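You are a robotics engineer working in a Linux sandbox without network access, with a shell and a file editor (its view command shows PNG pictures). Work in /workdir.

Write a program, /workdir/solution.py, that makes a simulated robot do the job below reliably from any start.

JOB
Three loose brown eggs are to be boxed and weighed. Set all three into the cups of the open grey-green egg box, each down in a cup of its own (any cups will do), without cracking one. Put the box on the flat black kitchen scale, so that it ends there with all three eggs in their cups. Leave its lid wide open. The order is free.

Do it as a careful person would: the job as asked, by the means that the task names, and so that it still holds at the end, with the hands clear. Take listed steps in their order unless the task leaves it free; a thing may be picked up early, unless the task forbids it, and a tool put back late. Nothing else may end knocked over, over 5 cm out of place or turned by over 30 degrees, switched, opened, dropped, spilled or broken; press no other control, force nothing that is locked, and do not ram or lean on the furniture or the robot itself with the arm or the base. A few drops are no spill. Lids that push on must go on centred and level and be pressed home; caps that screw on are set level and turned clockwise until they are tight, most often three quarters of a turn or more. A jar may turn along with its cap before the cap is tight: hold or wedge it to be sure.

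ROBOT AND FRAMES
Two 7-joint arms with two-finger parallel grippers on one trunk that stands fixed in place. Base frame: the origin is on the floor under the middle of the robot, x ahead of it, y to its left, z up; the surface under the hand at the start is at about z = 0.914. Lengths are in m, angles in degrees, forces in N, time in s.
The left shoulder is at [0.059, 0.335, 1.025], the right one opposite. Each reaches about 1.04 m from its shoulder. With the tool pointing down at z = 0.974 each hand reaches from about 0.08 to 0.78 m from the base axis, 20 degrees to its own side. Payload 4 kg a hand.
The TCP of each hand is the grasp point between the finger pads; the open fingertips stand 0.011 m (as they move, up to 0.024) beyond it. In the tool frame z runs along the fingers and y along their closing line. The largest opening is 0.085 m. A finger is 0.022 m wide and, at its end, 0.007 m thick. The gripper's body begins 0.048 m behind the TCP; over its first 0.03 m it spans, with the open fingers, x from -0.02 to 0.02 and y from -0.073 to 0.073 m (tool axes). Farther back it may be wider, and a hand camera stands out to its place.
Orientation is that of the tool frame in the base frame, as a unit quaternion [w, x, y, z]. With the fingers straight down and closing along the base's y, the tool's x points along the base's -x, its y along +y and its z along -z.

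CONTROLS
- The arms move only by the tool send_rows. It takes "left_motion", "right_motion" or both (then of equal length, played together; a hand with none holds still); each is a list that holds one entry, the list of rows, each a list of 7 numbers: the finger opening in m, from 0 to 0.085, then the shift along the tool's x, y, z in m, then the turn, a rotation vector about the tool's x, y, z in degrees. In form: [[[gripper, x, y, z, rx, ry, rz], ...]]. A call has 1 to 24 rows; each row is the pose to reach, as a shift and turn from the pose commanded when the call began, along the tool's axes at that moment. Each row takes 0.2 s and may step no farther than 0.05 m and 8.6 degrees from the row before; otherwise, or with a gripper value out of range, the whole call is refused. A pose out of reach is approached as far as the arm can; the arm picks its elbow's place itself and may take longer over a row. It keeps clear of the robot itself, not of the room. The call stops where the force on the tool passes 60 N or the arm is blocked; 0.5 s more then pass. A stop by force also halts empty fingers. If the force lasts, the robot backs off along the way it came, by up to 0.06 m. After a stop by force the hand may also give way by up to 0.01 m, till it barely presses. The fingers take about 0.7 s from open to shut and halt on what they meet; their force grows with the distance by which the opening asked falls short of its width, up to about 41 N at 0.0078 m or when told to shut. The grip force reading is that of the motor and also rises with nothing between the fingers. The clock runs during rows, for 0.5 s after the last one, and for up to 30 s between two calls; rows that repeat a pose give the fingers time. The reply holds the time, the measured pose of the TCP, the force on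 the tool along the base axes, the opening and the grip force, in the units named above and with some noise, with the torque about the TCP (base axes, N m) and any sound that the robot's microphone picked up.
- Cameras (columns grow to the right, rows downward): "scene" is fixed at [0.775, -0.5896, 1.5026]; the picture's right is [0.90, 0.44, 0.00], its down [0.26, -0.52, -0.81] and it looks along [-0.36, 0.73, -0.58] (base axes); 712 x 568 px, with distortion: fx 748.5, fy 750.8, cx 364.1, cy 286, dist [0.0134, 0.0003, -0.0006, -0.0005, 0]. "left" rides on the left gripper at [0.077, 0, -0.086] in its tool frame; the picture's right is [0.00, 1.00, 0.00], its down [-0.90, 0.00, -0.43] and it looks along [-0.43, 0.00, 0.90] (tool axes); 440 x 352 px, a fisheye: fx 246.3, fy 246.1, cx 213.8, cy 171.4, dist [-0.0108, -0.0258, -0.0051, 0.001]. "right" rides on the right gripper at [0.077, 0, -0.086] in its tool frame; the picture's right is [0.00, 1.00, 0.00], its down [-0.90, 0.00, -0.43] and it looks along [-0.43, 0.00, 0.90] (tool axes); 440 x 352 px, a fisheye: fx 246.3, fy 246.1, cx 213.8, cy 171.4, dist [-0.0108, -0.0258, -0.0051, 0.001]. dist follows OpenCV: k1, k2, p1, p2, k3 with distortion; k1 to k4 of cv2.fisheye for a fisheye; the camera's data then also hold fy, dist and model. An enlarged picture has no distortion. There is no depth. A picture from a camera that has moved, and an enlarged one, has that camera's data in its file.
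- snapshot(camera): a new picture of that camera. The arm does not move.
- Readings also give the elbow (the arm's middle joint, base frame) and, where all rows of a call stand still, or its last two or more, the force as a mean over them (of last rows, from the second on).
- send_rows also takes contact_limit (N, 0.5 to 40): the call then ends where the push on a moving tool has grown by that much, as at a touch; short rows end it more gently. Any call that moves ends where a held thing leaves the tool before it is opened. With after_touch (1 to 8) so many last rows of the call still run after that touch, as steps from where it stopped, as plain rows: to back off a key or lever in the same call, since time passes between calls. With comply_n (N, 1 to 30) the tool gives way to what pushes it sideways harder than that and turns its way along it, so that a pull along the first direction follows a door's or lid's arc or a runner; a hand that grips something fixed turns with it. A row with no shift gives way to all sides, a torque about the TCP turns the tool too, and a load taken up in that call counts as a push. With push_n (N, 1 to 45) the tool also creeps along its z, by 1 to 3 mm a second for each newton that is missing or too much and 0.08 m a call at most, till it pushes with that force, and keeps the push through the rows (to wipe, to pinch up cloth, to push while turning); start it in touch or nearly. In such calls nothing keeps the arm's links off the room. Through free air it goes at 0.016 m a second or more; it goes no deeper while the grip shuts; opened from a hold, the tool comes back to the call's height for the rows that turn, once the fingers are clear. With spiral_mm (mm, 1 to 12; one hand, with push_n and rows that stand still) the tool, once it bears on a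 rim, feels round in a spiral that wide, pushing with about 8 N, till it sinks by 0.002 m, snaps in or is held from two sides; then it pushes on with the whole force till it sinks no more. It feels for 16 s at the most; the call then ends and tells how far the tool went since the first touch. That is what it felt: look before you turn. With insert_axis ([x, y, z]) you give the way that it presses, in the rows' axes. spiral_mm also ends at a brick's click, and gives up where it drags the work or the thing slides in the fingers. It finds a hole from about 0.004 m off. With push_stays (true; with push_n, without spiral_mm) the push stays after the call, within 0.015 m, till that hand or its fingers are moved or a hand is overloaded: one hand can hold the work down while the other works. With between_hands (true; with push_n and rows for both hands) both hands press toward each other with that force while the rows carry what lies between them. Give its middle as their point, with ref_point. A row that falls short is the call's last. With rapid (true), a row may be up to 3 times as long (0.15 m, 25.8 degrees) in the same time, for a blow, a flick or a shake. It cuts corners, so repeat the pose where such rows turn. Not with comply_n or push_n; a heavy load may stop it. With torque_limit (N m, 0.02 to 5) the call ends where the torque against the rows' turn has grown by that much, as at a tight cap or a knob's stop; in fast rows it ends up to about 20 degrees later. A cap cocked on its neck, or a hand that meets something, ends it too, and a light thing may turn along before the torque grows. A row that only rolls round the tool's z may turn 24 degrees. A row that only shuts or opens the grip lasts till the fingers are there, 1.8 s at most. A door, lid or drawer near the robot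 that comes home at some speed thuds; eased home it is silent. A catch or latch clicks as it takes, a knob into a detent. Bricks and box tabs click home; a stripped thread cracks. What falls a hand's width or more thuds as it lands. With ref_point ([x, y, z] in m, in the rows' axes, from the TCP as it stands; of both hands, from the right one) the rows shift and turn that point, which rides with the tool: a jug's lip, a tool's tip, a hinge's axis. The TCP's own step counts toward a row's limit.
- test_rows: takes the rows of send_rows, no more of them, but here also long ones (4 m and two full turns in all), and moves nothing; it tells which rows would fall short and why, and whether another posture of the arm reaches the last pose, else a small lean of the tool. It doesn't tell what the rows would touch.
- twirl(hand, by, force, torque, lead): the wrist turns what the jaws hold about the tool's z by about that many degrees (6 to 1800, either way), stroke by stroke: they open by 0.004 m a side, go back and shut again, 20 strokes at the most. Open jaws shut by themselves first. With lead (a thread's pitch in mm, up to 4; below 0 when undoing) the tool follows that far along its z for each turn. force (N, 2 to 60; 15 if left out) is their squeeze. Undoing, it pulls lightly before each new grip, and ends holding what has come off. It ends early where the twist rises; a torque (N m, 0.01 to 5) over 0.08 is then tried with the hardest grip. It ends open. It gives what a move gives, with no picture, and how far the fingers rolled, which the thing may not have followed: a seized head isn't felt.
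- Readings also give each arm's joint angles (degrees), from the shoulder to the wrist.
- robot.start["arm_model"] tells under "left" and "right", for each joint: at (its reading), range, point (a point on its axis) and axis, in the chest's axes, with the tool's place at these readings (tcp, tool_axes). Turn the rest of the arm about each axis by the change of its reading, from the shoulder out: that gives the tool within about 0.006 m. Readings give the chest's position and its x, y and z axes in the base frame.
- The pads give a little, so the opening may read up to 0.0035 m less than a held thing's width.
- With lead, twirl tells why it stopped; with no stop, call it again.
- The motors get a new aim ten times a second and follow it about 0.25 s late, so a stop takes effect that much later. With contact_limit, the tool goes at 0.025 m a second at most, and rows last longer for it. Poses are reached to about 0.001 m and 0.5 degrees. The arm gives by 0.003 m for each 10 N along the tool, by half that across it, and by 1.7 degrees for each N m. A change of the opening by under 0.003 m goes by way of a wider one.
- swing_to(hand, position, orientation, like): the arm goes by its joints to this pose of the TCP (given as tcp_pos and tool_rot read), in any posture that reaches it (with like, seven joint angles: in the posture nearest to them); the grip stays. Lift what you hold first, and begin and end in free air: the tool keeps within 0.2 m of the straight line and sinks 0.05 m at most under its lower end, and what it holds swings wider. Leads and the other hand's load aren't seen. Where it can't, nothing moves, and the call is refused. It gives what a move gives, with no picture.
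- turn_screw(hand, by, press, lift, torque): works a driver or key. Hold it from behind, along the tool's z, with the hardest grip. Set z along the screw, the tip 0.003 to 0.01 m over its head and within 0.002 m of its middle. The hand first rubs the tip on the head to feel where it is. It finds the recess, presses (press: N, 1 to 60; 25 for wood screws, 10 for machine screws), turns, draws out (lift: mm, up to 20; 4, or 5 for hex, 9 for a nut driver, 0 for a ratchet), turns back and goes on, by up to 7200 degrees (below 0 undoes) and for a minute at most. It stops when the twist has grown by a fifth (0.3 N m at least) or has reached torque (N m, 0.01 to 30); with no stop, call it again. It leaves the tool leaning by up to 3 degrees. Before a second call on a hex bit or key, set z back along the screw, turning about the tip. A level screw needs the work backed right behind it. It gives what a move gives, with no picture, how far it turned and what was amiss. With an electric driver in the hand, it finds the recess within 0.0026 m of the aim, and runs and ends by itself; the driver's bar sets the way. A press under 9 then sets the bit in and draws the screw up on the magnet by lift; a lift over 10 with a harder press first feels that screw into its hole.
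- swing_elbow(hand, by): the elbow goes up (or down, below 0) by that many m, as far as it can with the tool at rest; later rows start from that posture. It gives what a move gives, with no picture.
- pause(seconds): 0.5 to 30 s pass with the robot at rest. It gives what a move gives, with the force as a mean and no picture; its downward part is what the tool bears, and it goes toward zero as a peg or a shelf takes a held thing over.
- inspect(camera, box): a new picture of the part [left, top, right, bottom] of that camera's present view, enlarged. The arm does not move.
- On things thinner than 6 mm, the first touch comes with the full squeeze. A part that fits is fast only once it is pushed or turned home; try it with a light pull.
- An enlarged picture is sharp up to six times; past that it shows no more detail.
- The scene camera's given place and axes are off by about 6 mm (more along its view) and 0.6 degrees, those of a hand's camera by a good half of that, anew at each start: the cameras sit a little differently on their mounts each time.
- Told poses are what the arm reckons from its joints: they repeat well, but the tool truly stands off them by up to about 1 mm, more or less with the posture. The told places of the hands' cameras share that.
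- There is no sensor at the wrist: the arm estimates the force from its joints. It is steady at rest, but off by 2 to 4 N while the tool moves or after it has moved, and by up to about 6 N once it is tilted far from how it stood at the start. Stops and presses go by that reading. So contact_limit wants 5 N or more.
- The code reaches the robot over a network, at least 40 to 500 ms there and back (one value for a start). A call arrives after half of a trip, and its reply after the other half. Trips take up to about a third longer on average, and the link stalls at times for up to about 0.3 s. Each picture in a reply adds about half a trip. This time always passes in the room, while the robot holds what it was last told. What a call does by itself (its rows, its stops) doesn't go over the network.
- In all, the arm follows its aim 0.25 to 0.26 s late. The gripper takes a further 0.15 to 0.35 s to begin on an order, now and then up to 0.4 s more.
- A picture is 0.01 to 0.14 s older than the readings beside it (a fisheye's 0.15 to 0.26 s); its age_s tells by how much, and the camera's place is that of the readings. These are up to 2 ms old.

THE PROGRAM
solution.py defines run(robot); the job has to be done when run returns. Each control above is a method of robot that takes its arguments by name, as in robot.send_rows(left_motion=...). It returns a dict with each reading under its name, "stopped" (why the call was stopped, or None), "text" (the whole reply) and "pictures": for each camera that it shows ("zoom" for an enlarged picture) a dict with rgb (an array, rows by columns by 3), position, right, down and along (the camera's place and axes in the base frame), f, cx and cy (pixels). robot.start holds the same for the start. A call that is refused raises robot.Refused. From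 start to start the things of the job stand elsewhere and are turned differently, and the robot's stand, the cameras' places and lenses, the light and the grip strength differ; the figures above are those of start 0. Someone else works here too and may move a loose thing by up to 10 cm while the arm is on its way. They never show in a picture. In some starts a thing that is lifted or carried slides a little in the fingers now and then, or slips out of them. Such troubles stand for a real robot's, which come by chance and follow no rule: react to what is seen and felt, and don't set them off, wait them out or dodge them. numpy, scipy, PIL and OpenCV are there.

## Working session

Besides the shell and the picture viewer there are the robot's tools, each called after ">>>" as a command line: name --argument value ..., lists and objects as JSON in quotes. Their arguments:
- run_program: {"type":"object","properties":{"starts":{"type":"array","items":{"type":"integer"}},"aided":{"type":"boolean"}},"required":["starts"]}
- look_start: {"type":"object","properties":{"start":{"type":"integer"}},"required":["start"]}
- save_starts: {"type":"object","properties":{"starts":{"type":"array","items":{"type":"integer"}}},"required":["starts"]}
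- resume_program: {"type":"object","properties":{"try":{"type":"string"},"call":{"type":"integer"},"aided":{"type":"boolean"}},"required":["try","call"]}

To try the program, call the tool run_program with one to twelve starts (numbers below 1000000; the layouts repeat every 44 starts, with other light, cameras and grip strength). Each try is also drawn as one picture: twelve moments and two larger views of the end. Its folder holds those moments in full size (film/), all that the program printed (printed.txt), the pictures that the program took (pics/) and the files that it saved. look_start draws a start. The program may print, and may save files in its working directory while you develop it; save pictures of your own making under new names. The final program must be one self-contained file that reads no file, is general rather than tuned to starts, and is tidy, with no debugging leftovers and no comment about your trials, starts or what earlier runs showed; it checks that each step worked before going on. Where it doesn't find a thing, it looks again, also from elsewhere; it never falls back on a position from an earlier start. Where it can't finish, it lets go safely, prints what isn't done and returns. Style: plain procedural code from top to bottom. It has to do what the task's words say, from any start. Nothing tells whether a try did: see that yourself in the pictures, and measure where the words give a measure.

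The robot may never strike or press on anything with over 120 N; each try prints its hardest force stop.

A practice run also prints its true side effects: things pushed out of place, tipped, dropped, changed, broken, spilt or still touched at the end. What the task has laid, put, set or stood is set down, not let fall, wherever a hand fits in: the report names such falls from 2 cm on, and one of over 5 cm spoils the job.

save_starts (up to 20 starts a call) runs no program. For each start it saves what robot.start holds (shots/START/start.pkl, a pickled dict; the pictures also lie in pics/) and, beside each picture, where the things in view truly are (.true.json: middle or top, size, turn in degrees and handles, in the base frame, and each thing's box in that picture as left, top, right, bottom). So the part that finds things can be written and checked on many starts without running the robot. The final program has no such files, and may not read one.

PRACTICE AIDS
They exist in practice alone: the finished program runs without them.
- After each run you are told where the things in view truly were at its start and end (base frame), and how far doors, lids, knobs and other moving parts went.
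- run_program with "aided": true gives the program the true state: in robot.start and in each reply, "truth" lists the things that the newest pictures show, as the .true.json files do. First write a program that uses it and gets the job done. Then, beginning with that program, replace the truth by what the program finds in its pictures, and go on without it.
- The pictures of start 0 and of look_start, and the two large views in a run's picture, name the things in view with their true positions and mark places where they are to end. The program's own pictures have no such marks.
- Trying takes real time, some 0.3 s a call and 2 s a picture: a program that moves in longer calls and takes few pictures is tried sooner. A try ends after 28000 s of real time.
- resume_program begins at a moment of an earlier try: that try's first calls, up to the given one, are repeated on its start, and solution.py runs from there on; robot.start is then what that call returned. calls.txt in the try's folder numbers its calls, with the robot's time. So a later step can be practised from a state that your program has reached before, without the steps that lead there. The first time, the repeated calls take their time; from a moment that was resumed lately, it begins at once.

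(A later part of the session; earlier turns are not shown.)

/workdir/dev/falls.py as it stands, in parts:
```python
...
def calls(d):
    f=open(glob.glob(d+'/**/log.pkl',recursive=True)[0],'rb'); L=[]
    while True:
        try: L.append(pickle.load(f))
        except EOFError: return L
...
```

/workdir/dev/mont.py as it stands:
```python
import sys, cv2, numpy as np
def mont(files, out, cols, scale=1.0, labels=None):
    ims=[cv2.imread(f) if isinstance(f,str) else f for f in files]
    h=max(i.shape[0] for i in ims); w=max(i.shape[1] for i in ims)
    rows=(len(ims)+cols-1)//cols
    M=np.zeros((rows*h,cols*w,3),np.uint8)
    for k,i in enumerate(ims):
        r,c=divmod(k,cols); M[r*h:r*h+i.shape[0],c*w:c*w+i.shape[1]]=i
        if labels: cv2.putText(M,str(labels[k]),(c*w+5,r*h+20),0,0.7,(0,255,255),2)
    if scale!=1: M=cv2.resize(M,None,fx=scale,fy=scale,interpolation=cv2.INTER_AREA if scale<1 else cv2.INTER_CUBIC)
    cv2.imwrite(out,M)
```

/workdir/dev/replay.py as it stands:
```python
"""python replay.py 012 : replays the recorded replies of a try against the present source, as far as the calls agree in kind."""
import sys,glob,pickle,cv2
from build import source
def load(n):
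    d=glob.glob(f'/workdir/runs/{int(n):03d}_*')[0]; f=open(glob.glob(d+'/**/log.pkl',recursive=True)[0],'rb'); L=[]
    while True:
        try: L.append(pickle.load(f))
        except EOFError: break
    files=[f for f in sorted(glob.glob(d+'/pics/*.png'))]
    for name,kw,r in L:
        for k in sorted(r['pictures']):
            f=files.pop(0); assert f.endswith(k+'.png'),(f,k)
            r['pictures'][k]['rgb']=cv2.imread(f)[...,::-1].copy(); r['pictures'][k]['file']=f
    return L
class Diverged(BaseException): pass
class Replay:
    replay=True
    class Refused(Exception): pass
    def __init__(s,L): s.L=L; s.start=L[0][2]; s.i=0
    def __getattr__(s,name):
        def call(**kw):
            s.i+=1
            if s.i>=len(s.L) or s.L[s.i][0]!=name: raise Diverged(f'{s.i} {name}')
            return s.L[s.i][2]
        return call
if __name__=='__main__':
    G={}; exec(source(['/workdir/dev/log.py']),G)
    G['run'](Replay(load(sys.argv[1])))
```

```bash
cd /workdir/dev; cat src/g_move* src/h_act*; cat build.py log.py ed.py
```

```text
# ---------------------------------------------------------------- moving

def hand_pose(job, hand):
    w, x, y, z = job['now'][hand + '_tool_rot']
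    return pose_of(np.array(job['now'][hand + '_tcp_pos']), Rotation.from_quat([x, y, z, w]).as_matrix(),
                   job['spin'][hand])


def hand_joints(job, hand):
    return np.array(job['now'][hand + '_joint angles'])


def squeezing(job, hand):
    return job['now'][hand + '_grasp_force'] > 2.5 and job['now'][hand + '_finger_gap'] > 0.008


def spaced(start, goal, pace):
    """Poses from start to goal, a row apart."""
    axes = tool_axes(np.linspace(start, goal, 9))
    rows = max(norm((goal - start)[:3]) / pace, 8 * turn_between(axes[:-1], axes[1:]).max() / 7.5)
    return list(np.linspace(start, goal, int(rows) + 2)[1:])


def drive(job, hand, poses, gap, **limits):
    """Send the tool through the poses; False if it was stopped or fell short."""
    for first in range(0, len(poses), 22):
        start, part = hand_pose(job, hand), np.array(poses[first:first + 22])
        axes = tool_axes(start)
        rows = np.column_stack([np.full(len(part), gap), (part[:, :3] - start[:3]) @ axes,
                                Rotation.from_matrix(axes.T @ tool_axes(part)).as_rotvec(degrees=True)])
        job['now'] = job['robot'].send_rows(**{hand + '_motion': [rows.tolist()]}, **limits)
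        job['spin'][hand], job['gap'][hand] = (start[5] + part[-1, 5]) / 2, gap
        end = hand_pose(job, hand)
        job['spin'][hand] = end[5]
        if job['now']['stopped'] or norm((end - part[-1])[:3]) > 0.006 or norm((end - part[-1])[3:]) > 3:
            return False
    return True


def go(job, hand, goal, gap, pace=0.03, **limits):
    return drive(job, hand, spaced(hand_pose(job, hand), goal, pace), gap, **limits)


def set_fingers(job, hand, gap):
    return drive(job, hand, [hand_pose(job, hand)], gap)


def travel(job, hand, goal, gap, world, load=None):
    """Go to a pose over whatever lies on the way, and come to rest there."""
    start = hand_pose(job, hand)
    pace, balls = (0.04, hand_balls(gap)) if load is None else (0.028, np.vstack([hand_balls(gap), load]))
    line = np.array([start] + spaced(start, goal, pace))
    lifts = np.arange(0, 0.2, 0.01)
    room = np.min(clearances(shifted(line[:, None], lifts[:, None] * Z), balls, world), axis=0)
    needed = lifts[np.minimum(room, 0.018).argmax(1)]
    rows_apart = np.abs(np.subtract.outer(np.arange(len(line)), np.arange(len(line))))
    line[:, 2] += (needed - 0.012 * np.maximum(rows_apart - 1, 0)).max(1)
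    spare, way = outreach(job['arms'][hand], line)
    line[:, :2] -= (np.maximum(0.008 - spare, 0) / norm(way[:, :2]) ** 2)[:, None] * way[:, :2]
    return drive(job, hand, spaced(start, line[0], pace) + list(line[1:]) + spaced(line[-1], goal, pace) + [goal], gap)


def go_to_lookout(job, hand, lookout):
    """Raise the open hand to a pose for looking, with its last joint unwound."""
    start, arm = hand_pose(job, hand), job['arms'][hand]
    if norm(start[:3] - lookout[:3]) < 0.005 and job['gap'][hand] == WIDE:
        return
    goals = np.array([lookout, lookout], float)
    goals[:, 5] = start[5] + (lookout[5] - start[5]) % 360 - np.array([0, 360])
    joints, slack = follow(arm, np.tile(hand_joints(job, hand), (2, 1)), np.tile(start, (2, 1)), goals)
    best = np.argmin(np.abs(joints[:, 6]) + 400 * (slack < 3))
    if slack[best] >= 3 and travel(job, hand, goals[best], WIDE, surroundings(job, hand)):
        return
    start = hand_pose(job, hand)
    go(job, hand, shifted(start, max(COUNTER + 0.25 - start[2], 0) * Z), job['gap'][hand])
    x, y, z, w = Rotation.from_matrix(tool_axes(goals[0])).as_quat().tolist()
    try:
        job['now'] = job['robot'].swing_to(hand=hand, position=list(lookout[:3]), orientation=[w, x, y, z])
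    except job['robot'].Refused:
        pass  # the pictures are then taken from where the hand is
    set_fingers(job, hand, WIDE)


def go_to_lookouts(job, lookouts):
    """The lower hand goes first, out from under the other."""
    for hand in sorted(HANDS, key=lambda hand: hand_pose(job, hand)[2]):
        go_to_lookout(job, hand, lookouts[hand])


# ---------------------------------------------------------------- the steps of the job

def lower(job, hand, poses, gap, short):
    """Go down through the poses, feeling for a touch; True if that ends at most so far short."""
    for _ in range(2):
        start = hand_pose(job, hand)
        keys = [start] + [pose for pose in poses[:-1] if pose[2] < start[2]] + poses[-1:]
        rows = [pose for a, b in zip(keys, keys[1:]) for pose in spaced(a, b, 0.004)]
        drive(job, hand, rows, gap, contact_limit=6)
        if norm((hand_pose(job, hand) - poses[-1])[:3]) < short:
            return True
        if job['now'][hand + '_wrist_force'][2] > 5:
            break
    return False


def rise(job, hand, height, gap):
    goal = shifted(hand_pose(job, hand), height * Z)
    return drive(job, hand, spaced(hand_pose(job, hand), goal, 0.015) + [goal], gap)


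def grip_egg(job, hand, width):
    """Close in small steps until the pads press lightly, far short of what cracks a shell."""
    for gap in np.arange(width - 0.001, 2 * EGG_RADIUS - 0.009, -0.0031):
        set_fingers(job, hand, gap)
        if job['now'][hand + '_grasp_force'] > 4.5:
            return True
    return False


def look_at_egg(job, hand, egg):
    """The egg as the hand sees it from close by, or None if it is no longer about there."""
    view = take_picture(job, hand)
    guesses = [egg] + resting_eggs(egg['at'] - (egg_extent(egg['axis'], -Z) - EGG_RADIUS) * Z)
    seen = refit_egg(guesses, [view])
    return seen if seen['match'] > 0.5 and seen['seen'] > 0.5 and norm(seen['at'] - egg['at']) < 0.015 else None


def take_egg(job, plan):
    """Look at the egg from just above it, grip it and lift it. Gives its place in the hand, or None."""
    hand, world, egg = plan['hand'], job['world'], plan['egg']
    for _ in range(3):
        seen = travel(job, hand, plan['grip']['above'], WIDE, surroundings(job, hand)) and look_at_egg(job, hand, egg)
        if not seen:
            return None
        egg.update(seen)
        plan = plan_egg(job, hand, egg, plan['final'])
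        if not plan or near(plan['grip']['above'], hand_pose(job, hand)):
            break
    else:
        return None
    if not plan:
        return None
    grip = plan['grip']
    approach = spaced(hand_pose(job, hand), grip['above'], 0.012) + spaced(grip['above'], shifted(grip['pose'], 0.035 * Z), 0.012)
    if not (drive(job, hand, approach, grip['gap']) and lower(job, hand, [grip['pose']], grip['gap'], 0.003)
            and grip_egg(job, hand, grip['width'])):
        job['failed'].append(grip['pose'])
        return None
    held = in_hand(egg, hand_pose(job, hand))
    held['at'][1] = 0
    world['eggs'] = [other for other in world['eggs'] if other is not egg]
    job['holding'][hand] = dict(held, width=grip['width'], pose=grip['pose'])
    return plan if rise(job, hand, 0.025, job['gap'][hand]) and squeezing(job, hand) else None


def look_at_held_egg(job, hand, view):
    """Note where the egg now sits between the fingers; False if it is gone."""
    pose, held = hand_pose(job, hand), job['holding'][hand]
    seen = refit_egg([out_of_hand(held, pose)], [view], (0.004, 0.004, 0.004, 12, 12, 12))
    if seen['match'] > 0.45:
        held.update(in_hand(seen, pose))
    return squeezing(job, hand)


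def best_place(job, hand, options, world):
    best = best_options(job['arms'][hand], setting_out(options, hand_pose(job, hand), hand_joints(job, hand)), world, 1)
    return subset(best, 0) if len(best['cost']) else None


def egg_place(job, hand, to_cup):
    """The best place for the egg as it is held now, or None."""
    world, held = surroundings(job, hand), job['holding'][hand]
    if to_cup:
        world['box'] = level_box(world['box'])
    return best_place(job, hand, egg_places(job, out_of_hand(held, held['pose']), held, to_cup, world), world)


def carry_egg(job, hand, place, to_cup):
    """Carry the egg over its place and look again. Gives the place as it turns out, or None."""
    world = job['world']
    for _ in range(3):
        if not (place and travel(job, hand, place['above'], job['gap'][hand], surroundings(job, hand),
                                 egg_balls(job['holding'][hand]))):
            return None
        view = take_picture(job, hand)
        if not look_at_held_egg(job, hand, view):
            return None
        if to_cup:
            box = refit_box(world['box'], [view], (0.003, 0.003, 0, 0, 0, 2))
            if box['match'] < 0.3:
                return None
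            world['box'] = box
        place = egg_place(job, hand, to_cup)
        if place and near(place['above'], hand_pose(job, hand)):
            return place
    return None


def set_egg_down(job, hand, place, to_cup):
    """Lower the egg and let go. The first one in the box rocks it level on the way down."""
    gap, held = job['gap'][hand], job['holding'][hand]
    entry = place['pose']
    if to_cup:
        box = job['world']['box']
        entry = shifted(entry, placed(box, CUPS[place['cup']]) - placed(level_box(box), CUPS[place['cup']]))
    over = shifted(entry, (0.025 if to_cup else 0.012) * Z)
    top = shifted(entry, max(place['above'][2] - entry[2], 0.04 * to_cup) * Z)
    if not (drive(job, hand, spaced(hand_pose(job, hand), top, 0.012) + spaced(top, over, 0.012), gap)
            and lower(job, hand, [shifted(entry, 0.003 * Z), place['pose']], gap, 0.006 if to_cup else 0.012)):
        return False
    set_fingers(job, hand, place['gap'] + held['width'] - 2 * EGG_RADIUS if to_cup else place['gap'])
    job['world']['eggs'].append(out_of_hand(job['holding'].pop(hand), hand_pose(job, hand)))
    if to_cup:
        job['world']['box'] = standing_box(*box_stance(job['world']['box'])[:2], 0)
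    return rise(job, hand, 0.06, job['gap'][hand])


def move_egg(job, plan):
    plan = take_egg(job, plan)
    place = plan and carry_egg(job, plan['hand'], plan['place'], plan['final'])
    return bool(place) and set_egg_down(job, plan['hand'], place, plan['final'])


def take_box(job, plan):
    """Look at the box from just above it, pinch the wall between two cups and lift it."""
    hand, world = plan['hand'], job['world']
    for _ in range(3):
        if not travel(job, hand, plan['grip']['above'], WIDE, surroundings(job, hand)):
            return None
        view = take_picture(job, hand)
        box = refit_box(world['box'], [view], (0.005, 0.005, 0, 0, 0, 3))
        if box['match'] < 0.4 or box_score([view], subset(dict(at=box['at'], axes=box['axes']), None))[0] < 0.7:
            return None
        world['box'] = box
        plan = plan_box(job, hand, plan['final'])
        if not plan or near(plan['grip']['above'], hand_pose(job, hand)):
            break
    else:
        return None
    if not plan:
        return None
    grip = plan['grip']
    over = grip['pose'] + 0.5 * (grip['above'] - grip['pose'])
    if not (go(job, hand, grip['above'], grip['gap'], 0.012) and go(job, hand, over, grip['gap'], 0.012)
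            and lower(job, hand, [grip['pose']], grip['gap'], 0.004) and set_fingers(job, hand, 0) and squeezing(job, hand)):
        job['failed'].append(grip['pose'])
        return None
    job['holding'][hand] = in_hand(box, hand_pose(job, hand))
    return plan if rise(job, hand, 0.04, 0) and squeezing(job, hand) else None


def box_place(job, hand, to_scale):
    """The best place for the box as it is held now, or None."""
    world = surroundings(job, hand, box=None, eggs=loose_eggs(job['world']))
    return best_place(job, hand, box_places(job['holding'][hand], stances_for(job, to_scale, world)), world)


def carry_box(job, hand, place, to_scale):
    """Carry the box over its place and look again. Gives the place as it turns out, or None."""
    world = job['world']
    for _ in range(3):
        clear_of = surroundings(job, hand, box=None, eggs=loose_eggs(world))
        if not (place and travel(job, hand, place['above'], 0, clear_of, box_balls(job['holding'][hand]))
                and squeezing(job, hand)):
            return None
        views, pose = [take_picture(job, hand)], hand_pose(job, hand)
        box = refit_box(out_of_hand(job['holding'][hand], pose), views, (0.006, 0.006, 0.006, 6, 6, 6))
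        if box['match'] > 0.35:
            job['holding'][hand] = in_hand(box, pose)
        place = box_place(job, hand, to_scale)
        if place and near(place['above'], pose):
            return place
    return None


def set_box_down(job, hand, place, to_scale):
    over = shifted(place['pose'], 0.022 * Z)
    if not (drive(job, hand, spaced(hand_pose(job, hand), place['above'], 0.012) + spaced(place['above'], over, 0.012), 0)
            and lower(job, hand, [shifted(place['pose'], -0.002 * Z)], 0, 0.022)):
        return False
    set_fingers(job, hand, place['gap'])
    pose = hand_pose(job, hand)
    foot, yaw, _ = box_stance(out_of_hand(job['holding'].pop(hand), pose))
    foot[2] = COUNTER + PAN[2] * to_scale
    job['world']['box'] = standing_box(foot, yaw, BOX_TIP)
    way_out = unit(Z - tool_axes(pose)[:, 2])
    return go(job, hand, shifted(pose, 0.07 * way_out), place['gap'], 0.012)


def move_box(job, plan):
    plan = take_box(job, plan)
    place = plan and carry_box(job, plan['hand'], plan['place'], plan['final'])
    return bool(place) and set_box_down(job, plan['hand'], place, plan['final'])


def free_hand(job, hand):
    """After a step that went wrong: put down what the hand still holds, and back away."""
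    if hand in job['holding'] and squeezing(job, hand):
        rise(job, hand, 0.03, job['gap'][hand])
        if 'axis' in job['holding'][hand]:
            place = carry_egg(job, hand, egg_place(job, hand, False), False)
            done = place and set_egg_down(job, hand, place, False)
        else:
            place = carry_box(job, hand, box_place(job, hand, False), False)
            done = place and set_box_down(job, hand, place, False)
        if done:
            return
        if squeezing(job, hand):
            lower(job, hand, [shifted(hand_pose(job, hand), -0.15 * Z)], job['gap'][hand], 0)
    job['holding'].pop(hand, None)
    gap = min(job['now'][hand + '_finger_gap'] + 0.01, WIDE)
    set_fingers(job, hand, gap)
    rise(job, hand, 0.06, gap)


def left_to_do(world):
    """What of the job is not done, in words."""
    missing = [f'the {name} was not found' for name in ('scale', 'box') if not world[name]]
    if missing:
        return missing
    if not on_pan(world):
        missing.append('the box is not on the scale')
    if len(taken_cups(world)) < EGG_COUNT:
        missing.append(f'only {len(taken_cups(world))} of {EGG_COUNT} eggs are seen in their cups')
    return missing


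def run(robot):
    arms = {hand: arm_model(robot.start, hand) for hand in HANDS}
    job = dict(robot=robot, now=robot.start, arms=arms, tint={}, holding={}, failed=[],
               spin=dict.fromkeys(HANDS, 0.0), gap=dict.fromkeys(HANDS, WIDE),
               world=dict(scale=None, box=None, eggs=[], free=np.zeros(MAP_SHAPE)))
    job['mount'] = {hand: mount_error(robot.start['pictures'][hand], hand_pose(job, hand)) for hand in HANDS}
    for _ in range(16):
        survey(job)
        world = job['world']
        if not left_to_do(world) or not (world['scale'] and world['box']):
            break
        job['server'] = min(HANDS, key=lambda hand: norm(arms[hand]['point'][1] - world['scale']['at']))
        job['shoulder'] = arms[job['server']]['point'][1]
        plan = next_plan(job)
        if not plan:
            break
        if not (move_egg(job, plan) if 'egg' in plan else move_box(job, plan)):
            free_hand(job, plan['hand'])
    else:
        survey(job)
    missing = left_to_do(job['world'])
    print('Not done: ' + '; '.join(missing) + '.' if missing else 'The box is on the scale with all three eggs in their cups.')
import glob,sys
def source(extra=()):
    return ''.join(open(f).read() for f in sorted(glob.glob('/workdir/dev/src/?_*.py'))+list(extra))
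if __name__=='__main__':
    open('/workdir/solution.py','w').write(source(['/workdir/dev/'+a for a in sys.argv[1:]]))


# ======== development logging
import pickle as _pickle, time as _time, traceback as _tb, functools as _ft
np.set_printoptions(suppress=True, linewidth=220, precision=3)
_S = dict(truth={}, clock=0, n=0, depth=0, last=[])


def _note_truth(r):
    if 'clock' in r: _S['clock'] = r['clock']
    T = r.get('truth')
    if T:
        _S['last'] = T
        for t in T:
            if t['name'] != 'egg': _S['truth'][t['name']] = t


class _Tap:
    def __init__(self, robot):
        self.robot, self.start, self.Refused = robot, robot.start, robot.Refused
        self.file = open('log.pkl', 'wb') if type(robot).__name__ != 'Replay' else None
        if self.file: _S['out'] = open('log.txt', 'w')
        self.dump('start', {}, robot.start)

    def dump(self, name, kw, r):
        _note_truth(r)
        if self.file:
            r = dict(r, pictures={k: {a: b for a, b in v.items() if a != 'rgb'} for k, v in r.get('pictures', {}).items()})
            _pickle.dump((name, kw, r), self.file); self.file.flush()

    def __getattr__(self, name):
        def call(**kw):
            r = getattr(self.robot, name)(**kw)
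            _S['n'] += 1
            self.dump(name, kw, r)
            if r.get('stopped'): _p('   STOP', str(r['stopped'])[:70])
            return r
        return call


def _p(*a):
    print(f"[{_S['n']} {_S['clock']:.0f}s]", *a, flush=True, file=_S.get('out'))


def _mm(v): return np.round(1000 * np.asarray(v), 1).tolist()


def _egg(e):
    if not e: return 'None'
    s = f"{e['at'].round(3).tolist()} ax{e['axis'].round(1).tolist()} m{e.get('match', 0):.2f}"
    T = [t for t in _S['last'] if t['name'] == 'egg']
    if T:
        t = min(T, key=lambda t: norm(t['centre'] - e['at']))
        a = about(Z, t['yaw']) @ about(X, t['tilt']) @ Z; a = min((a, a * (-1, -1, 1), -a, a * (1, 1, -1)), key=lambda a: angle_between(a, e['axis']))
        s += f" err{np.round(1000 * (e['at'] + 0.0055 * e['axis'] - t['centre'])).astype(int).tolist()} {angle_between(a, e['axis']):.0f}d"
    return s


def _box(b):
    if not b: return 'None'
    foot, yaw, tip = box_stance(b)
    s = f"{foot.round(3).tolist()} y{yaw:.0f} t{tip:.0f} m{b.get('match', 0):.2f}"
    t = _S['truth'].get('egg box')
    if t and t in _S['last']:
        s += f" err{np.round(1000 * (placed(b, 0.017 * Z) - t['centre'])).astype(int).tolist()} y{wrapped(yaw - t['yaw']):.0f} t{tip - t['tilt']:.0f}"
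    return s


def _scale(b):
    if not b: return 'None'
    s = f"{b['at'].round(3).tolist()} y{heading(b['axes'][:, 0]):.0f} m{b.get('match', 0):.2f}"
    t = _S['truth'].get('kitchen scale pan')
    if t: s += f" err{np.round(1000 * (placed(b, PAN) - t['top'])).astype(int).tolist()}"
    return s


def _plan(p):
    if not p: return 'None'
    return f"{'egg' if 'egg' in p else 'box'} {p['hand']} final={p['final']} cost {p['cost']:.1f} grip {p['grip']['pose'].round(2).tolist()} place {p['place']['pose'].round(2).tolist()} cup {p['place'].get('cup')}"


def _wrap(name, show):
    f = globals()[name]

    @_ft.wraps(f)
    def g(*a, **k):
        t = _time.process_time()
        r = f(*a, **k)
        s = show(r, *a)
        if s is not None: _p(name, f'({_time.process_time() - t:.0f}s)', s)
        return r
    globals()[name] = g


def _hand(job, hand):
    n = job['now']
    return f"gap {1000 * n[hand + '_finger_gap']:.1f} F {n[hand + '_grasp_force']} w {n[hand + '_wrist_force']}"


def _world(job):
    w = job['world']
    return f"\n     scale {_scale(w['scale'])}\n     box {_box(w['box'])}" + ''.join(f"\n     egg {_egg(e)} cup {cup_of(e, w['box']) if w['box'] else None}" for e in w['eggs'])


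_wrap('survey', lambda r, job: f"{r} {_world(job)}")
_wrap('next_plan', lambda r, job: _plan(r))
_wrap('look_at_egg', lambda r, job, hand, egg: _egg(r))
_wrap('look_at_held_egg', lambda r, job, hand, view: f"{r} {_egg(out_of_hand(job['holding'][hand], hand_pose(job, hand)))} in hand {_mm(job['holding'][hand]['at'])} {_hand(job, hand)}")
_wrap('grip_egg', lambda r, job, hand, width: f"{r} {_hand(job, hand)}")
_wrap('lower', lambda r, job, hand, poses, gap, short: f"{r} off {_mm((hand_pose(job, hand) - poses[-1])[:3])} {_hand(job, hand)}")
_wrap('take_box', lambda r, job, plan: f"{_plan(r)}\n     {_box(job['world']['box'])} {_hand(job, plan['hand'])}")
_wrap('take_egg', lambda r, job, plan: f"{_plan(r)}")
_wrap('carry_box', lambda r, job, hand, *a: f"{r and r['pose'].round(3).tolist()} {_box(out_of_hand(job['holding'][hand], hand_pose(job, hand)))}")
_wrap('carry_egg', lambda r, job, hand, *a: f"{r and (r['pose'].round(3).tolist(), r.get('cup'))} box {_box(job['world']['box'])}")
_wrap('set_box_down', lambda r, *a: f"{r}")
_wrap('set_egg_down', lambda r, *a: f"{r}")
_wrap('free_hand', lambda r, *a: '!!')
_wrap('drive', lambda r, job, hand, poses, *a: None if r else f"short {(hand_pose(job, hand) - poses[-1]).round(3).tolist()}")
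_run = run


def run(robot):
    try:
        _run(_Tap(robot))
    except Exception:
        print(_tb.format_exc()[-900:])
def rep(f,*pairs):
    p='/workdir/dev/src/'+f if not f.startswith('/') else f; s=open(p).read()
    for a,b in zip(pairs[::2],pairs[1::2]):
        assert s.count(a)==1,(f,s.count(a),a[:60])
        s=s.replace(a,b)
    open(p,'w').write(s)
def redef(f,name,new):
    """replace a whole top-level function"""
    import re
    p='/workdir/dev/src/'+f; s=open(p).read()
    m=re.search(r'^def '+name+r'\(.*?(?=^def |^# ------|\Z)',s,re.S|re.M); assert m,name
    tail=m.group(0)[len(m.group(0).rstrip('\n')):]
    s=s[:m.start()]+(new.strip('\n')+tail if new else '')+s[m.end():]
    open(p,'w').write(s)
```

```bash
cd /workdir/dev; cat ridge.py hook.py summ.py falls.py; ls /workdir/runs | tail -20; grep -n -i "short\|STOP" /workdir/runs/014_start40/log.txt | head
```

```text
import hook
from hook import *
old=nearby_edges
def make(mode,wid):
    def ne(view, feature, points, ahead, reach):
        pixels = project(view, points)
        outward = unit(project(view, ahead) - pixels)[:, ::-1] * (-1, 1)
        per_metre = view['f'] / norm(points - view['position'])
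        window = np.maximum(reach * per_metre, 2.0)[:, None]
        parts = np.linspace(-1, 1, 33)
        step=np.maximum(wid*per_metre,1.5)[:,None] if mode else np.maximum(window/10,1)
        inner, mid, outer = (sample(view[feature], pixels[:, None] + outward[:, None]* (window * parts + side * step)[..., None]) for side in (-1,0,1))
        r=[outer-inner, mid-np.maximum(inner,outer), mid-(inner+outer)/2, mid-inner-np.maximum(outer-mid,0)][mode]
        visible = np.isfinite(r)[:, len(parts) // 2]
        rise = np.nan_to_num(r) * np.exp(-0.3 * parts ** 2)
        best, strength = parts[rise.argmax(1)], rise.max(1)
        found = visible & (np.abs(best) < 1) & (strength > max(0.25 * np.percentile(strength, 80), 0.015))
        return dict(target=pixels + window * best[:, None] * outward, outward=outward, visible=visible, found=found,tolerance=np.maximum(window[:, 0] / 4, 0.0004 * per_metre))
    return ne
sets=dict(hover=[],grip=[],zoom=[])
for st in (45,46,48,49,50,51,53,54,27):
    L=load(14,st)
    for i,v,now,w in views_of(L,lambda i,n,h,now:now[h+'_tcp_pos'][2]<1.2 or (n=='inspect' and 'snapshot' in (L[i-1][0],) and i>12)):
        h=v['hand']; g=now[h+'_finger_gap']
        if not w['box']: continue
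        px=project(v,w['box']['at'])
        if 'model' not in v:
            if abs(px-220).max()<120 and v['f']>300: sets['zoom'].append((v,w['box']))
        elif 0.035<g<0.05 and now[h+'_tcp_pos'][2]>1: sets['hover'].append((v,w['box']))
        elif g<0.03 or norm((hp(now,h)[:3]-w['box']['at'])[:2])<0.07: sets['grip'].append((v,w['box']))
print({k:len(s) for k,s in sets.items()})
for mode,wid,R in ((0,0,.023),(0,0,.022),(1,.0015,.023),(2,.0015,.023),(3,.0015,.023),(1,.0012,.0233),(1,.0012,.0227),(1,.002,.023)):
    hook.nearby_edges=make(mode,wid); hook.CUP_RADIUS=R; out=[]
    for k,S in sets.items():
        rng=np.random.default_rng(0); M=[];E=[];W=[]
        for v,b in S:
            d=np.append(rng.normal(0,0.0025,2),0); f=refit_box(dict(b,at=b['at']+d),[v],(0.004,0.004,0,0,0,2)); M.append(f['match']); E.append(norm(f['at']-b['at'])*1000)
            a=rng.uniform(0,360); f=refit_box(dict(at=b['at']+about(Z,a)@X*rng.uniform(0.03,0.08),axes=about(Z,rng.uniform(-35,35))@b['axes']),[v],(0.004,0.004,0,0,0,2)); W.append(f['match'])
        out.append(f"{k} m{np.min(M):.2f}/{np.median(M):.2f} e{np.median(E):.1f}/{np.max(E):.1f} wrong{np.median(W):.2f}/{np.max(W):.2f}")
    print(mode,wid,R,' | '.join(out),flush=True)
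"""helper: replay a try with hooks"""
import sys,glob,pickle,cv2,io,contextlib
from build import source
import replay
def load(run,start):
    d=glob.glob(f'/workdir/runs/{int(run):03d}_start{start}')[0]; f=open(glob.glob(d+'/**/log.pkl',recursive=True)[0],'rb'); L=[]
    while True:
        try: L.append(pickle.load(f))
        except EOFError: break
    files=sorted(glob.glob(d+'/pics/*.png'))
    for name,kw,r in L:
        for k in sorted(r['pictures']):
            f=files.pop(0); assert f.endswith(k+'.png'),(f,k)
            r['pictures'][k]['file']=f
    return L
def rgb(p):
    if 'rgb' not in p: p['rgb']=cv2.imread(p['file'])[...,::-1].copy()
    return p
exec(source())
np.set_printoptions(suppress=True,precision=3,linewidth=200)
def hp(s,h):
    w,x,y,z=s[h+'_tool_rot']; return pose_of(np.array(s[h+'_tcp_pos']),Rotation.from_quat([x,y,z,w]).as_matrix())
def tworld(T):
    w=dict(eggs=[],box=None,scale=None)
    for t in T:
        if t['name']=='egg':
            a=about(Z,t['yaw'])@about(X,t['tilt'])@Z; w['eggs'].append(dict(at=np.array(t['centre'])-0.0055*a,axis=a,centre=np.array(t['centre'])))
        elif t['name']=='egg box':
            R=about(Z,t['yaw'])@about(X,-t['tilt']); w['box']=dict(at=np.array(t['centre'])-0.017*R[:,2],axes=R)
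        elif t['name']=='kitchen scale pan': R=about(Z,t['yaw']+90); w['scale']=dict(at=np.array(t['top'])-R@PAN,axes=R)
    return w
def views_of(L,want=lambda i,name,hand,now:True):
    """yield (index, view with features, readings, truth world) for recorded pictures"""
    s=L[0][2]; mount={h:mount_error(rgb(s['pictures'][h]),hp(s,h)) for h in HANDS}; tint={}; now=s
    for i,(name,kw,r) in enumerate(L):
        if 'left_tcp_pos' in r: now=r
        if name=='inspect' and kw['camera'] not in tint: tint[kw['camera']]=counter_tint(rgb(r['pictures']['zoom'])['rgb'])
    now=s
    for i,(name,kw,r) in enumerate(L):
        if 'left_tcp_pos' in r: now=r
        if name in('snapshot','inspect') and want(i,name,kw['camera'],now):
            h=kw['camera']; pose=hp(now,h); v=dict(corrected(rgb(r['pictures'][h if name=='snapshot' else 'zoom']),pose,mount[h]),hand=h)
            yield i,with_features(v,tint[h],blind_part(v,pose,now[h+'_finger_gap'])),now,tworld(r.get('truth',[]))
def featim(v):
    im=np.dstack([v['dark']*255+v['bare']*70,v['green']*255+v['bare']*70,v['egg']*255+v['bare']*70]); im[np.isnan(im)]=30
    return np.uint8(np.clip(im,0,255))
def draw(v,pts,col=(0,255,255),im=None):
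    im=v['rgb'][...,::-1].copy() if im is None else im
    for p in project(v,pts):
        if np.isfinite(p).all() and abs(p).max()<5000: cv2.circle(im,tuple(np.int32(np.round(p))),1,col,-1)
    return im
from mont import mont
import sys,glob,re
for d in sorted(glob.glob(f'/workdir/runs/{int(sys.argv[1]):03d}_*')):
    L=open(glob.glob(d+'/**/log.txt',recursive=True)[0]).read().split('\n'); out=[]; prev=0
    for i,l in enumerate(L):
        m=re.match(r'\[(\d+) (\d+)s\] +(\w+) ?(?:\((\d+)s\))? ?(.*)',l)
        if not m: continue
        n,t,f,c,r=m.groups(); n=int(n)
        if f=='next_plan':
            w=r.split(); out.append(f"|{n}:{w[0][0].upper()}{w[1][0]}{'' if 'True' in w[2] else '~'}{w[4]}" if len(w)>2 else 'NOPLAN')
        elif f=='survey' and n-prev>(19 if prev==0 else 8): out.append(f'survey{n-prev}')
        elif f=='STOP': out.append('stop' if 'changed by' in l else f'STOP[{l[-60:]}]')
        elif f=='drive' and 'STOP' not in L[i-1]: out.append(f'SHORT@{n}')
        elif f=='free_hand': out.append('FREE')
        elif f in('take_box','take_egg','carry_egg','carry_box','look_at_egg') and r.startswith('None'): out.append(f+'-None')
        elif f in('lower','grip_egg','set_egg_down','set_box_down','look_at_held_egg') and r.startswith('False'): out.append(f+'-False')
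        elif f=='look_at_held_egg':
            z=float(re.search(r'in hand \[.*?, .*?, (.*?)\]',r).group(1))
            if z>18.5: out.append(f'slid{z:.0f}')
        if f not in('drive','STOP','survey'): prev=n
    print(d.split('start')[1],' '.join(out))
import sys,glob,pickle,numpy as np
def calls(d):
    f=open(glob.glob(d+'/**/log.pkl',recursive=True)[0],'rb'); L=[]
    while True:
        try: L.append(pickle.load(f))
        except EOFError: return L
if __name__=='__main__':
  for d in sorted(glob.glob(f'/workdir/runs/{int(sys.argv[1]):03d}_*')):
    L=calls(d); out=[]
    for i in range(1,len(L)-1):
        n,kw,r=L[i]
        if n=='send_rows' and 'contact_limit' in kw and 'left_motion' in kw and r['left_grasp_force']>3 and r['left_finger_gap']>0.035 and r['left_tcp_pos'][2]>0.97 and 'contact_limit' not in L[i+1][1]:
            p=np.array(r['left_tcp_pos']); E=lambda r:min((t for t in r['truth'] if t['name']=='egg'),key=lambda t:np.linalg.norm(t['centre']-p))
            a,b=E(r),E(L[i+2][2]); out.append(f"{i}:{1000*(a['centre'][2]-b['centre'][2]):.0f}mm(xy{1000*np.linalg.norm(np.subtract(a['centre'],b['centre'])[:2]):.0f},t{a['tilt']}>{b['tilt']})")
    print(d.split('start')[1],' '.join(out))
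011_start40
012_start0
013_start15
013_start16
013_start22
013_start27
013_start3
013_start40
014_start27
014_start40
014_start45
014_start46
014_start48
014_start49
014_start50
014_start51
014_start52
014_start53
014_start54
014_start55
11:[24 40s] drive (0s) short [0.013, -0.012, 0.001, -0.274, 1.868, 4.374]
13:[25 41s] drive (0s) short [0.0, 0.0, -0.03, 0.063, -0.144, 0.0]
14:[26 42s] drive (0s) short [0.013, -0.012, 0.001, -0.212, 1.511, 4.209]
16:[27 46s]    STOP stopped in row 13 (right hand): the force on the tool changed by as mu
17:[27 46s] drive (0s) short [-0.0, 0.001, 0.108, 0.118, -0.064, -0.041]
18:[28 47s]    STOP stopped in row 3 (right hand): the force on the tool changed by as muc
19:[28 47s] drive (0s) short [-0.0, 0.001, 0.108, 0.118, -0.064, -0.041]
21:[30 50s] drive (0s) short [-0.0, -0.001, -0.018, -0.078, 0.102, -0.153]
23:[31 52s] drive (0s) short [0.167, 0.391, -0.309, -15.423, -23.861, -45.667]
24:[32 53s] drive (0s) short [0.0, 0.0, -0.173, 0.0, 0.0, 0.0]
```

```bash
cd /workdir/dev; cut -c1-260 /workdir/runs/014_start40/log.txt | head -70; python - <<'E'
import falls,glob
L=falls.calls('/workdir/runs/014_start40')
for i in (24,25,26,27,30,31,32,33):
    n,kw,r=L[i]; print(i,n,[k for k in kw],r.get('text','')[:420].replace('\n',' | '))
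E
```

```text
[16 15s] survey (3s) None 
     scale [0.755, 0.226, 0.914] y0 m0.55 err[0, -4, 0]
     box [0.791, -0.154, 0.914] y-57 t16 m0.36 err[3, -3, -2] y-0 t0
     egg [0.662, 0.118, 0.934] ax[-0.7, 0.7, -0.2] m0.88 err[2, -3, 0] 20d cup None
     egg [0.532, -0.161, 0.936] ax[-0.0, -0.0, 1.0] m0.94 err[1, -3, 1] 1d cup None
     egg [0.486, -0.407, 0.935] ax[-1.0, 0.3, -0.1] m0.88 err[2, -3, 2] 16d cup None
[16 15s] next_plan (0s) box right final=False cost 6.5 grip [0.76, -0.14, 0.97, 13.43, 8.7, -147.05] place [0.5, 0.11, 0.95, 22.63, -22.63, -225.0] cup None
[21 33s] lower (0s) True off [-0.2, -0.1, -0.2] gap 28.5 F 0.1 w [-0.7, 1.4, 1.2]
[23 36s] take_box (0s) box right final=False cost 5.9 grip [0.76, -0.14, 0.97, 13.45, 8.67, -147.19] place [0.54, 0.07, 0.95, 22.63, -22.63, -225.0] cup None
     [0.788, -0.151, 0.914] y-57 t16 m0.43 err[-1, 0, -42] y-0 t1 gap 18.3 F 21.1 w [-0.6, -0.3, -0.4]
[24 40s] drive (0s) short [0.013, -0.012, 0.001, -0.274, 1.868, 4.374]
[24 40s] carry_box (0s) None [0.554, 0.022, 0.954] y-131 t1 m0.00 err[1, 0, -1] y-0 t0
[25 41s] drive (0s) short [0.0, 0.0, -0.03, 0.063, -0.144, 0.0]
[26 42s] drive (0s) short [0.013, -0.012, 0.001, -0.212, 1.511, 4.209]
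[26 42s] carry_box (0s) None [0.554, 0.022, 0.954] y-131 t1 m0.00 err[1, 0, -1] y-0 t0
[27 46s]    STOP stopped in row 13 (right hand): the force on the tool changed by as mu
[27 46s] drive (0s) short [-0.0, 0.001, 0.108, 0.118, -0.064, -0.041]
[28 47s]    STOP stopped in row 3 (right hand): the force on the tool changed by as muc
[28 47s] drive (0s) short [-0.0, 0.001, 0.108, 0.118, -0.064, -0.041]
[28 47s] lower (0s) False off [-0.3, 0.7, 108.4] gap 18.3 F 21.2 w [-1.3, 1.7, 2.3]
[30 50s] drive (0s) short [-0.0, -0.001, -0.018, -0.078, 0.102, -0.153]
[30 50s] free_hand (0s) !!
[31 52s] drive (0s) short [0.167, 0.391, -0.309, -15.423, -23.861, -45.667]
[32 53s] drive (0s) short [0.0, 0.0, -0.173, 0.0, 0.0, 0.0]
[38 65s] survey (1s) None 
     scale [0.755, 0.226, 0.914] y0 m0.55 err[0, -4, 0]
     box [0.551, 0.024, 0.914] y-130 t16 m0.43 err[0, -2, -2] y0 t0
     egg [0.662, 0.118, 0.934] ax[-0.7, 0.7, -0.2] m0.88 err[2, -3, 0] 20d cup None
     egg [0.532, -0.161, 0.936] ax[-0.0, -0.0, 1.0] m0.94 err[1, -3, 1] 1d cup None
     egg [0.486, -0.407, 0.935] ax[-1.0, 0.3, -0.1] m0.88 err[2, -3, 2] 16d cup None
[38 65s] next_plan (0s) box left final=True cost 2.2 grip [0.56, -0.02, 0.96, -0.0, 0.0, -219.73] place [0.78, 0.19, 0.97, 13.86, -8.0, -210.0] cup None
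[43 77s] lower (0s) True off [0.3, -0.7, 0.1] gap 28.5 F 0.1 w [1.2, 0.3, 1.2]
[45 80s] take_box (0s) box left final=True cost 1.9 grip [0.56, -0.01, 0.96, -0.0, 0.0, -219.86] place [0.78, 0.19, 0.97, 13.86, -8.0, -210.0] cup None
     [0.551, 0.025, 0.914] y-130 t16 m0.45 err[1, -1, -42] y0 t0 gap 19.1 F 21.1 w [0.4, 0.4, 0.0]
[47 84s] carry_box (0s) [0.78, 0.193, 0.97, 13.197, -7.165, -210.565] [0.773, 0.226, 0.971] y-120 t-1 m0.00 err[0, 0, -2] y0 t-1
[49 88s] lower (0s) True off [0.3, -0.7, 1.2] gap 19.1 F 21.1 w [1.6, 0.7, 3.1]
[51 91s] set_box_down (0s) True
[56 96s] survey (1s) None 
     scale [0.755, 0.226, 0.914] y0 m0.55 err[0, -4, 0]
     box [0.771, 0.227, 0.932] y-121 t16 m0.37 err[1, -1, -2] y-0 t0
     egg [0.662, 0.118, 0.934] ax[-0.7, 0.7, -0.2] m0.88 err[2, -3, 0] 20d cup None
     egg [0.532, -0.161, 0.936] ax[-0.0, -0.0, 1.0] m0.94 err[1, -3, 1] 1d cup None
     egg [0.486, -0.407, 0.935] ax[-1.0, 0.3, -0.1] m0.88 err[2, -3, 2] 16d cup None
[56 96s] next_plan (0s) egg left final=True cost 6.3 grip [0.66, 0.11, 0.95, 10.22, 17.19, -219.93] place [0.72, 0.19, 0.99, 24.57, 40.67, -121.14] cup 2
[58 102s] look_at_egg (0s) [0.661, 0.121, 0.934] ax[-0.7, 0.7, -0.3] m0.97 err[1, -1, 0] 19d
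[60 107s] lower (0s) True off [0.4, 0.2, 0.0] gap 59.3 F 0.0 w [0.0, 1.0, 2.0]
[62 109s] grip_egg (0s) True gap 41.3 F 9.1 w [-0.2, 0.8, 1.7]
[63 111s] take_egg (0s) egg left final=True cost 5.6 grip [0.66, 0.12, 0.95, 9.87, 17.4, -217.99] place [0.72, 0.19, 0.99, 23.56, 39.0, -121.14] cup 2
[65 115s] look_at_held_egg (0s) True [0.725, 0.202, 1.037] ax[-0.3, -0.4, -0.9] m0.00 err[0, 1, 0] 16d in hand [-0.5, -0.2, 16.3] gap 41.3 F 8.9 w [-0.6, 0.8, 0.7]
[65 115s] carry_egg (0s) ([0.718, 0.197, 0.991, 26.899, 25.109, -136.972], np.int64(2)) box [0.769, 0.229, 0.932] y-122 t16 m0.46 err[0, 1, -2] y-1 t0
[67 120s] lower (0s) True off [0.2, -0.3, 0.8] gap 41.3 F 8.8 w [0.2, 0.7, -0.5]
[69 124s] set_egg_down (0s) True
[74 128s] survey (1s) None 
     scale [0.755, 0.226, 0.914] y0 m0.55 err[0, -4, 0]
     box [0.77, 0.227, 0.932] y-122 t-0 m0.38 err[1, -2, 0] y0 t-0
     egg [0.723, 0.198, 0.97] ax[0.0, 0.0, -1.0] m0.91 err[1, 0, 2] 23d cup 2
     egg [0.532, -0.161, 0.936] ax[-0.0, -0.0, 1.0] m0.94 err[1, -3, 1] 1d cup None
     egg [0.486, -0.407, 0.935] ax[-1.0, 0.3, -0.1] m0.88 err[2, -3, 2] 16d cup None
[74 128s] next_plan (0s) egg left final=True cost 7.0 grip [0.47, -0.4, 0.95, 37.5, -23.02, -207.67] place [0.77, 0.29, 0.99, 19.02, -35.04, -61.51] cup 0
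[76 135s] look_at_egg (0s) [0.485, -0.404, 0.934] ax[-1.0, 0.3, -0.1] m0.96 err[1, 0, 1] 17d
[78 140s] lower (0s) True off [0.2, -0.2, 0.5] gap 60.1 F 0.0 w [0.1, 2.2, 1.0]
[80 143s] grip_egg (0s) True gap 40.6 F 5.1 w [-0.3, 2.3, 0.8]
[81 144s] take_egg (0s) egg left final=True cost 6.6 grip [0.47, -0.4, 0.95, 37.41, -23.16, -208.4] place [0.77, 0.29, 0.99, 19.9, -36.65, -61.51] cup 0
[84 152s] look_at_held_egg (0s) True [0.777, 0.282, 1.037] ax[0.4, 0.0, 0.9] m0.00 err[1, 1, 0] 15d in hand [1.6, -0.5, 17.5] gap 40.6 F 5.1 w [-0.8, 1.6, -0.2]
[84 152s] carry_egg (0s) ([0.773, 0.295, 0.99, 19.19, -35.299, -61.469], np.int64(0)) box [0.769, 0.23, 0.932] y-121 t-0 m0.38 err[0, 1, 0] y1 t-0
[86 156s] lower (0s) True off [-0.1, -0.2, -0.3] gap 40.6 F 4.9 w [0.5, 0.1, 1.7]
[88 159s] set_egg_down (0s) True
[94 166s] survey (1s) None 
     scale [0.755, 0.226, 0.914] y0 m0.55 err[0, -4, 0]
     box [0.769, 0.225, 0.932] y-122 t-0 m0.40 err[-1, -4, 0] y0 t-0
24 send_rows ['right_motion'] clock: 40.0 | left_tcp_pos: [0.3791, 0.1202, 1.3] | left_tool_rot: [0.068, 0.921, -0.207, 0.324] | left_wrist_force: [0.4, 2.9, -0.6] | left_ft_torque: [-0.55, 0.0, -0.26] | left_finger_gap: 0.085 | left_grasp_force: 0.0 | left_joint angles: [21.9, -14.2, -12.2, 83.5, 3.6, 72.3, -9.4] | left_elbow: [-0.0351, 0.374, 1.4319] | right_tcp_pos: [0.5477, 0.0616, 0.9916] | right_tool_rot: [0.101, 0.905, -0.335, 0.243] | right_wrist_force: [-0.7,
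25 send_rows ['right_motion'] clock: 41.0 | left_tcp_pos: [0.3791, 0.12, 1.3001] | left_tool_rot: [0.068, 0.921, -0.207, 0.324] | left_wrist_force: [0.3, 3.0, -0.6] | left_ft_torque: [-0.57, 0.01, -0.23] | left_finger_gap: 0.085 | left_grasp_force: 0.0 | left_joint angles: [21.9, -14.2, -12.2, 83.5, 3.6, 72.3, -9.4] | left_elbow: [-0.0351, 0.374, 1.4319] | right_tcp_pos: [0.5477, 0.0617, 0.9913] | right_tool_rot: [0.102, 0.905, -0.335, 0.244] | right_wrist_force: [-0.
26 send_rows ['right_motion'] clock: 42.2 | left_tcp_pos: [0.3791, 0.12, 1.3001] | left_tool_rot: [0.068, 0.921, -0.207, 0.324] | left_wrist_force: [0.3, 2.9, -0.4] | left_ft_torque: [-0.55, 0.07, -0.23] | left_finger_gap: 0.085 | left_grasp_force: 0.0 | left_joint angles: [21.9, -14.2, -12.2, 83.5, 3.6, 72.3, -9.4] | left_elbow: [-0.0351, 0.374, 1.4319] | right_tcp_pos: [0.5477, 0.0617, 0.9914] | right_tool_rot: [0.102, 0.905, -0.335, 0.244] | right_wrist_force: [-0.
27 send_rows ['right_motion', 'contact_limit'] clock: 45.5 | left_tcp_pos: [0.3791, 0.12, 1.3001] | left_tool_rot: [0.068, 0.921, -0.207, 0.324] | left_wrist_force: [0.3, 2.7, -0.2] | left_ft_torque: [-0.49, 0.01, -0.2] | left_finger_gap: 0.085 | left_grasp_force: 0.1 | left_joint angles: [21.9, -14.2, -12.2, 83.5, 3.6, 72.3, -9.4] | left_elbow: [-0.0351, 0.374, 1.4319] | right_tcp_pos: [0.5474, 0.0623, 0.9498] | right_tool_rot: [0.102, 0.904, -0.335, 0.245] | right_wrist_force: [-0.9
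30 send_rows ['right_motion'] clock: 50.1 | left_tcp_pos: [0.3791, 0.1201, 1.3001] | left_tool_rot: [0.068, 0.921, -0.207, 0.324] | left_wrist_force: [0.4, 2.6, -0.7] | left_ft_torque: [-0.57, -0.03, -0.26] | left_finger_gap: 0.085 | left_grasp_force: 0.1 | left_joint angles: [21.9, -14.2, -12.2, 83.5, 3.6, 72.3, -9.4] | left_elbow: [-0.0351, 0.374, 1.4319] | right_tcp_pos: [0.5474, 0.0613, 0.9916] | right_tool_rot: [0.1, 0.904, -0.335, 0.244] | right_wrist_force: [-0
31 send_rows ['right_motion'] clock: 51.6 | left_tcp_pos: [0.3791, 0.1201, 1.3001] | left_tool_rot: [0.068, 0.921, -0.207, 0.324] | left_wrist_force: [0.4, 2.6, -0.8] | left_ft_torque: [-0.56, 0.01, -0.29] | left_finger_gap: 0.085 | left_grasp_force: 0.0 | left_joint angles: [21.9, -14.2, -12.2, 83.5, 3.6, 72.3, -9.4] | left_elbow: [-0.0351, 0.374, 1.4319] | right_tcp_pos: [0.5474, 0.0613, 0.9912] | right_tool_rot: [0.101, 0.904, -0.335, 0.245] | right_wrist_force: [-
32 send_rows ['right_motion'] clock: 52.6 | left_tcp_pos: [0.3791, 0.1201, 1.3001] | left_tool_rot: [0.068, 0.921, -0.207, 0.324] | left_wrist_force: [0.3, 2.6, -0.8] | left_ft_torque: [-0.51, 0.0, -0.28] | left_finger_gap: 0.085 | left_grasp_force: 0.0 | left_joint angles: [21.9, -14.2, -12.2, 83.5, 3.6, 72.3, -9.4] | left_elbow: [-0.0351, 0.374, 1.4319] | right_tcp_pos: [0.5474, 0.0613, 0.9912] | right_tool_rot: [0.101, 0.904, -0.335, 0.245] | right_wrist_force: [-0
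33 swing_to ['hand', 'position', 'orientation'] clock: 64.3 | left_tcp_pos: [0.3791, 0.1201, 1.3001] | left_tool_rot: [0.068, 0.921, -0.207, 0.324] | left_wrist_force: [0.3, 2.2, 0.1] | left_ft_torque: [-0.52, 0.01, -0.28] | left_finger_gap: 0.085 | left_grasp_force: 0.1 | left_joint angles: [21.9, -14.2, -12.2, 83.5, 3.6, 72.3, -9.4] | left_elbow: [-0.0351, 0.374, 1.4319] | right_tcp_pos: [0.3799, -0.3297, 1.2997] | right_tool_rot: [-0.012, 0.945, 0.042, 0.325] | right_wrist_force: [-
```

```bash
cd /workdir/dev; python - <<'E'
import falls,glob
L=falls.calls('/workdir/runs/014_start40')
for i in (23,24,25,31):
    n,kw,r=L[i]; t=r.get('text',''); print(i,n,t[t.find('right_joint'):][:900].replace('\n',' | ')); print()
print(L[0][2]['arm_model']['right'])
E
```

```text
23 send_rows right_joint angles: [-155.6, -58.1, -119.4, 32.7, -59.0, 90.1, 36.4] | right_elbow: [0.382, -0.1682, 1.242] | right joints allow a turn about the tool's z of: [210.0, -140.0] | chest position: [0.0, 0.0001, 1.0248] | chest axes: [[1.0, 0.0, 0.0], [0.0, 1.0, 0.0], [0.0, 0.0, 1.0]]

24 send_rows right_joint angles: [-105.8, -72.7, -74.8, 49.7, -58.5, 97.3, -54.9] | right_elbow: [0.16, 0.0611, 1.1441] | right hand out of reach, approached as far as the arm can: row 13 (row 13: the arm would meet the other arm; short by 0.017 m and 4.0 degrees) | right joints allow a turn about the tool's z of: [120.0, 0.0] | chest position: [0.0, 0.0001, 1.0248] | chest axes: [[1.0, 0.0001, 0.0], [-0.0001, 1.0, 0.0], [0.0, 0.0, 1.0]]

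25 send_rows right_joint angles: [-105.7, -72.8, -74.8, 49.7, -58.5, 97.2, -54.8] | right_elbow: [0.1601, 0.0609, 1.1432] | right hand out of reach, approached as far as the arm can: row 1 (row 1: the arm would meet the other arm; short by 0.01 m and 0.0 degrees) | right joints allow a turn about the tool's z of: [120.0, 0.0] | chest position: [0.0, 0.0001, 1.0248] | chest axes: [[1.0, 0.0, 0.0], [0.0, 1.0, 0.0], [0.0, 0.0, 1.0]]

31 send_rows right_joint angles: [-105.5, -72.6, -75.2, 50.0, -58.0, 96.8, -54.8] | right_elbow: [0.1581, 0.0609, 1.144] | right hand out of reach, approached as far as the arm can: row 1 (row 1: the arm would meet the other arm; short by 0.039 m and 0.0 degrees) | right joints allow a turn about the tool's z of: [120.0, 0.0] | chest position: [0.0, 0.0001, 1.0248] | chest axes: [[1.0, 0.0, 0.0], [0.0, 1.0, 0.0], [0.0, 0.0, 1.0]]

{'at': [-31.04, 13.42, -63.15, 76.07, 12.07, 97.53, 150.1], 'range': [[-175.0, 175.0], [-126.0, 126.0], [-175.0, 175.0], [2.0, 145.0], [-175.0, 175.0], [-117.0, 117.0], [-175.0, 175.0]], 'point': [[0.06, -0.33, -0.1284], [0.0572, -0.3346, 0.0], [0.0958, -0.3652, 0.2046], [0.1344, -0.3851, 0.4106], [0.3103, -0.277, 0.4395], [0.4013, -0.2246, 0.4535], [0.4014, -0.2243, 0.2861]], 'axis': [[0.0, 0.0, 1.0], [0.5156, 0.8568, 0.0], [-0.1989, 0.1197, -0.9727], [-0.5107, 0.8344, 0.2071], [-0.8597, -0.4933, -0.1323], [-0.4977, 0.8674, -0.0002], [-0.0012, -0.0005, 1.0]], 'slides': [False, False, False, False, False, False, False], 'tcp': [0.4016, -0.2242, 0.144], 'tool_axes': [[-1.0, 0.001, -0.0012], [0.001, 1.0, 0.0005], [0.0012, 0.0005, -1.0]]}
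```

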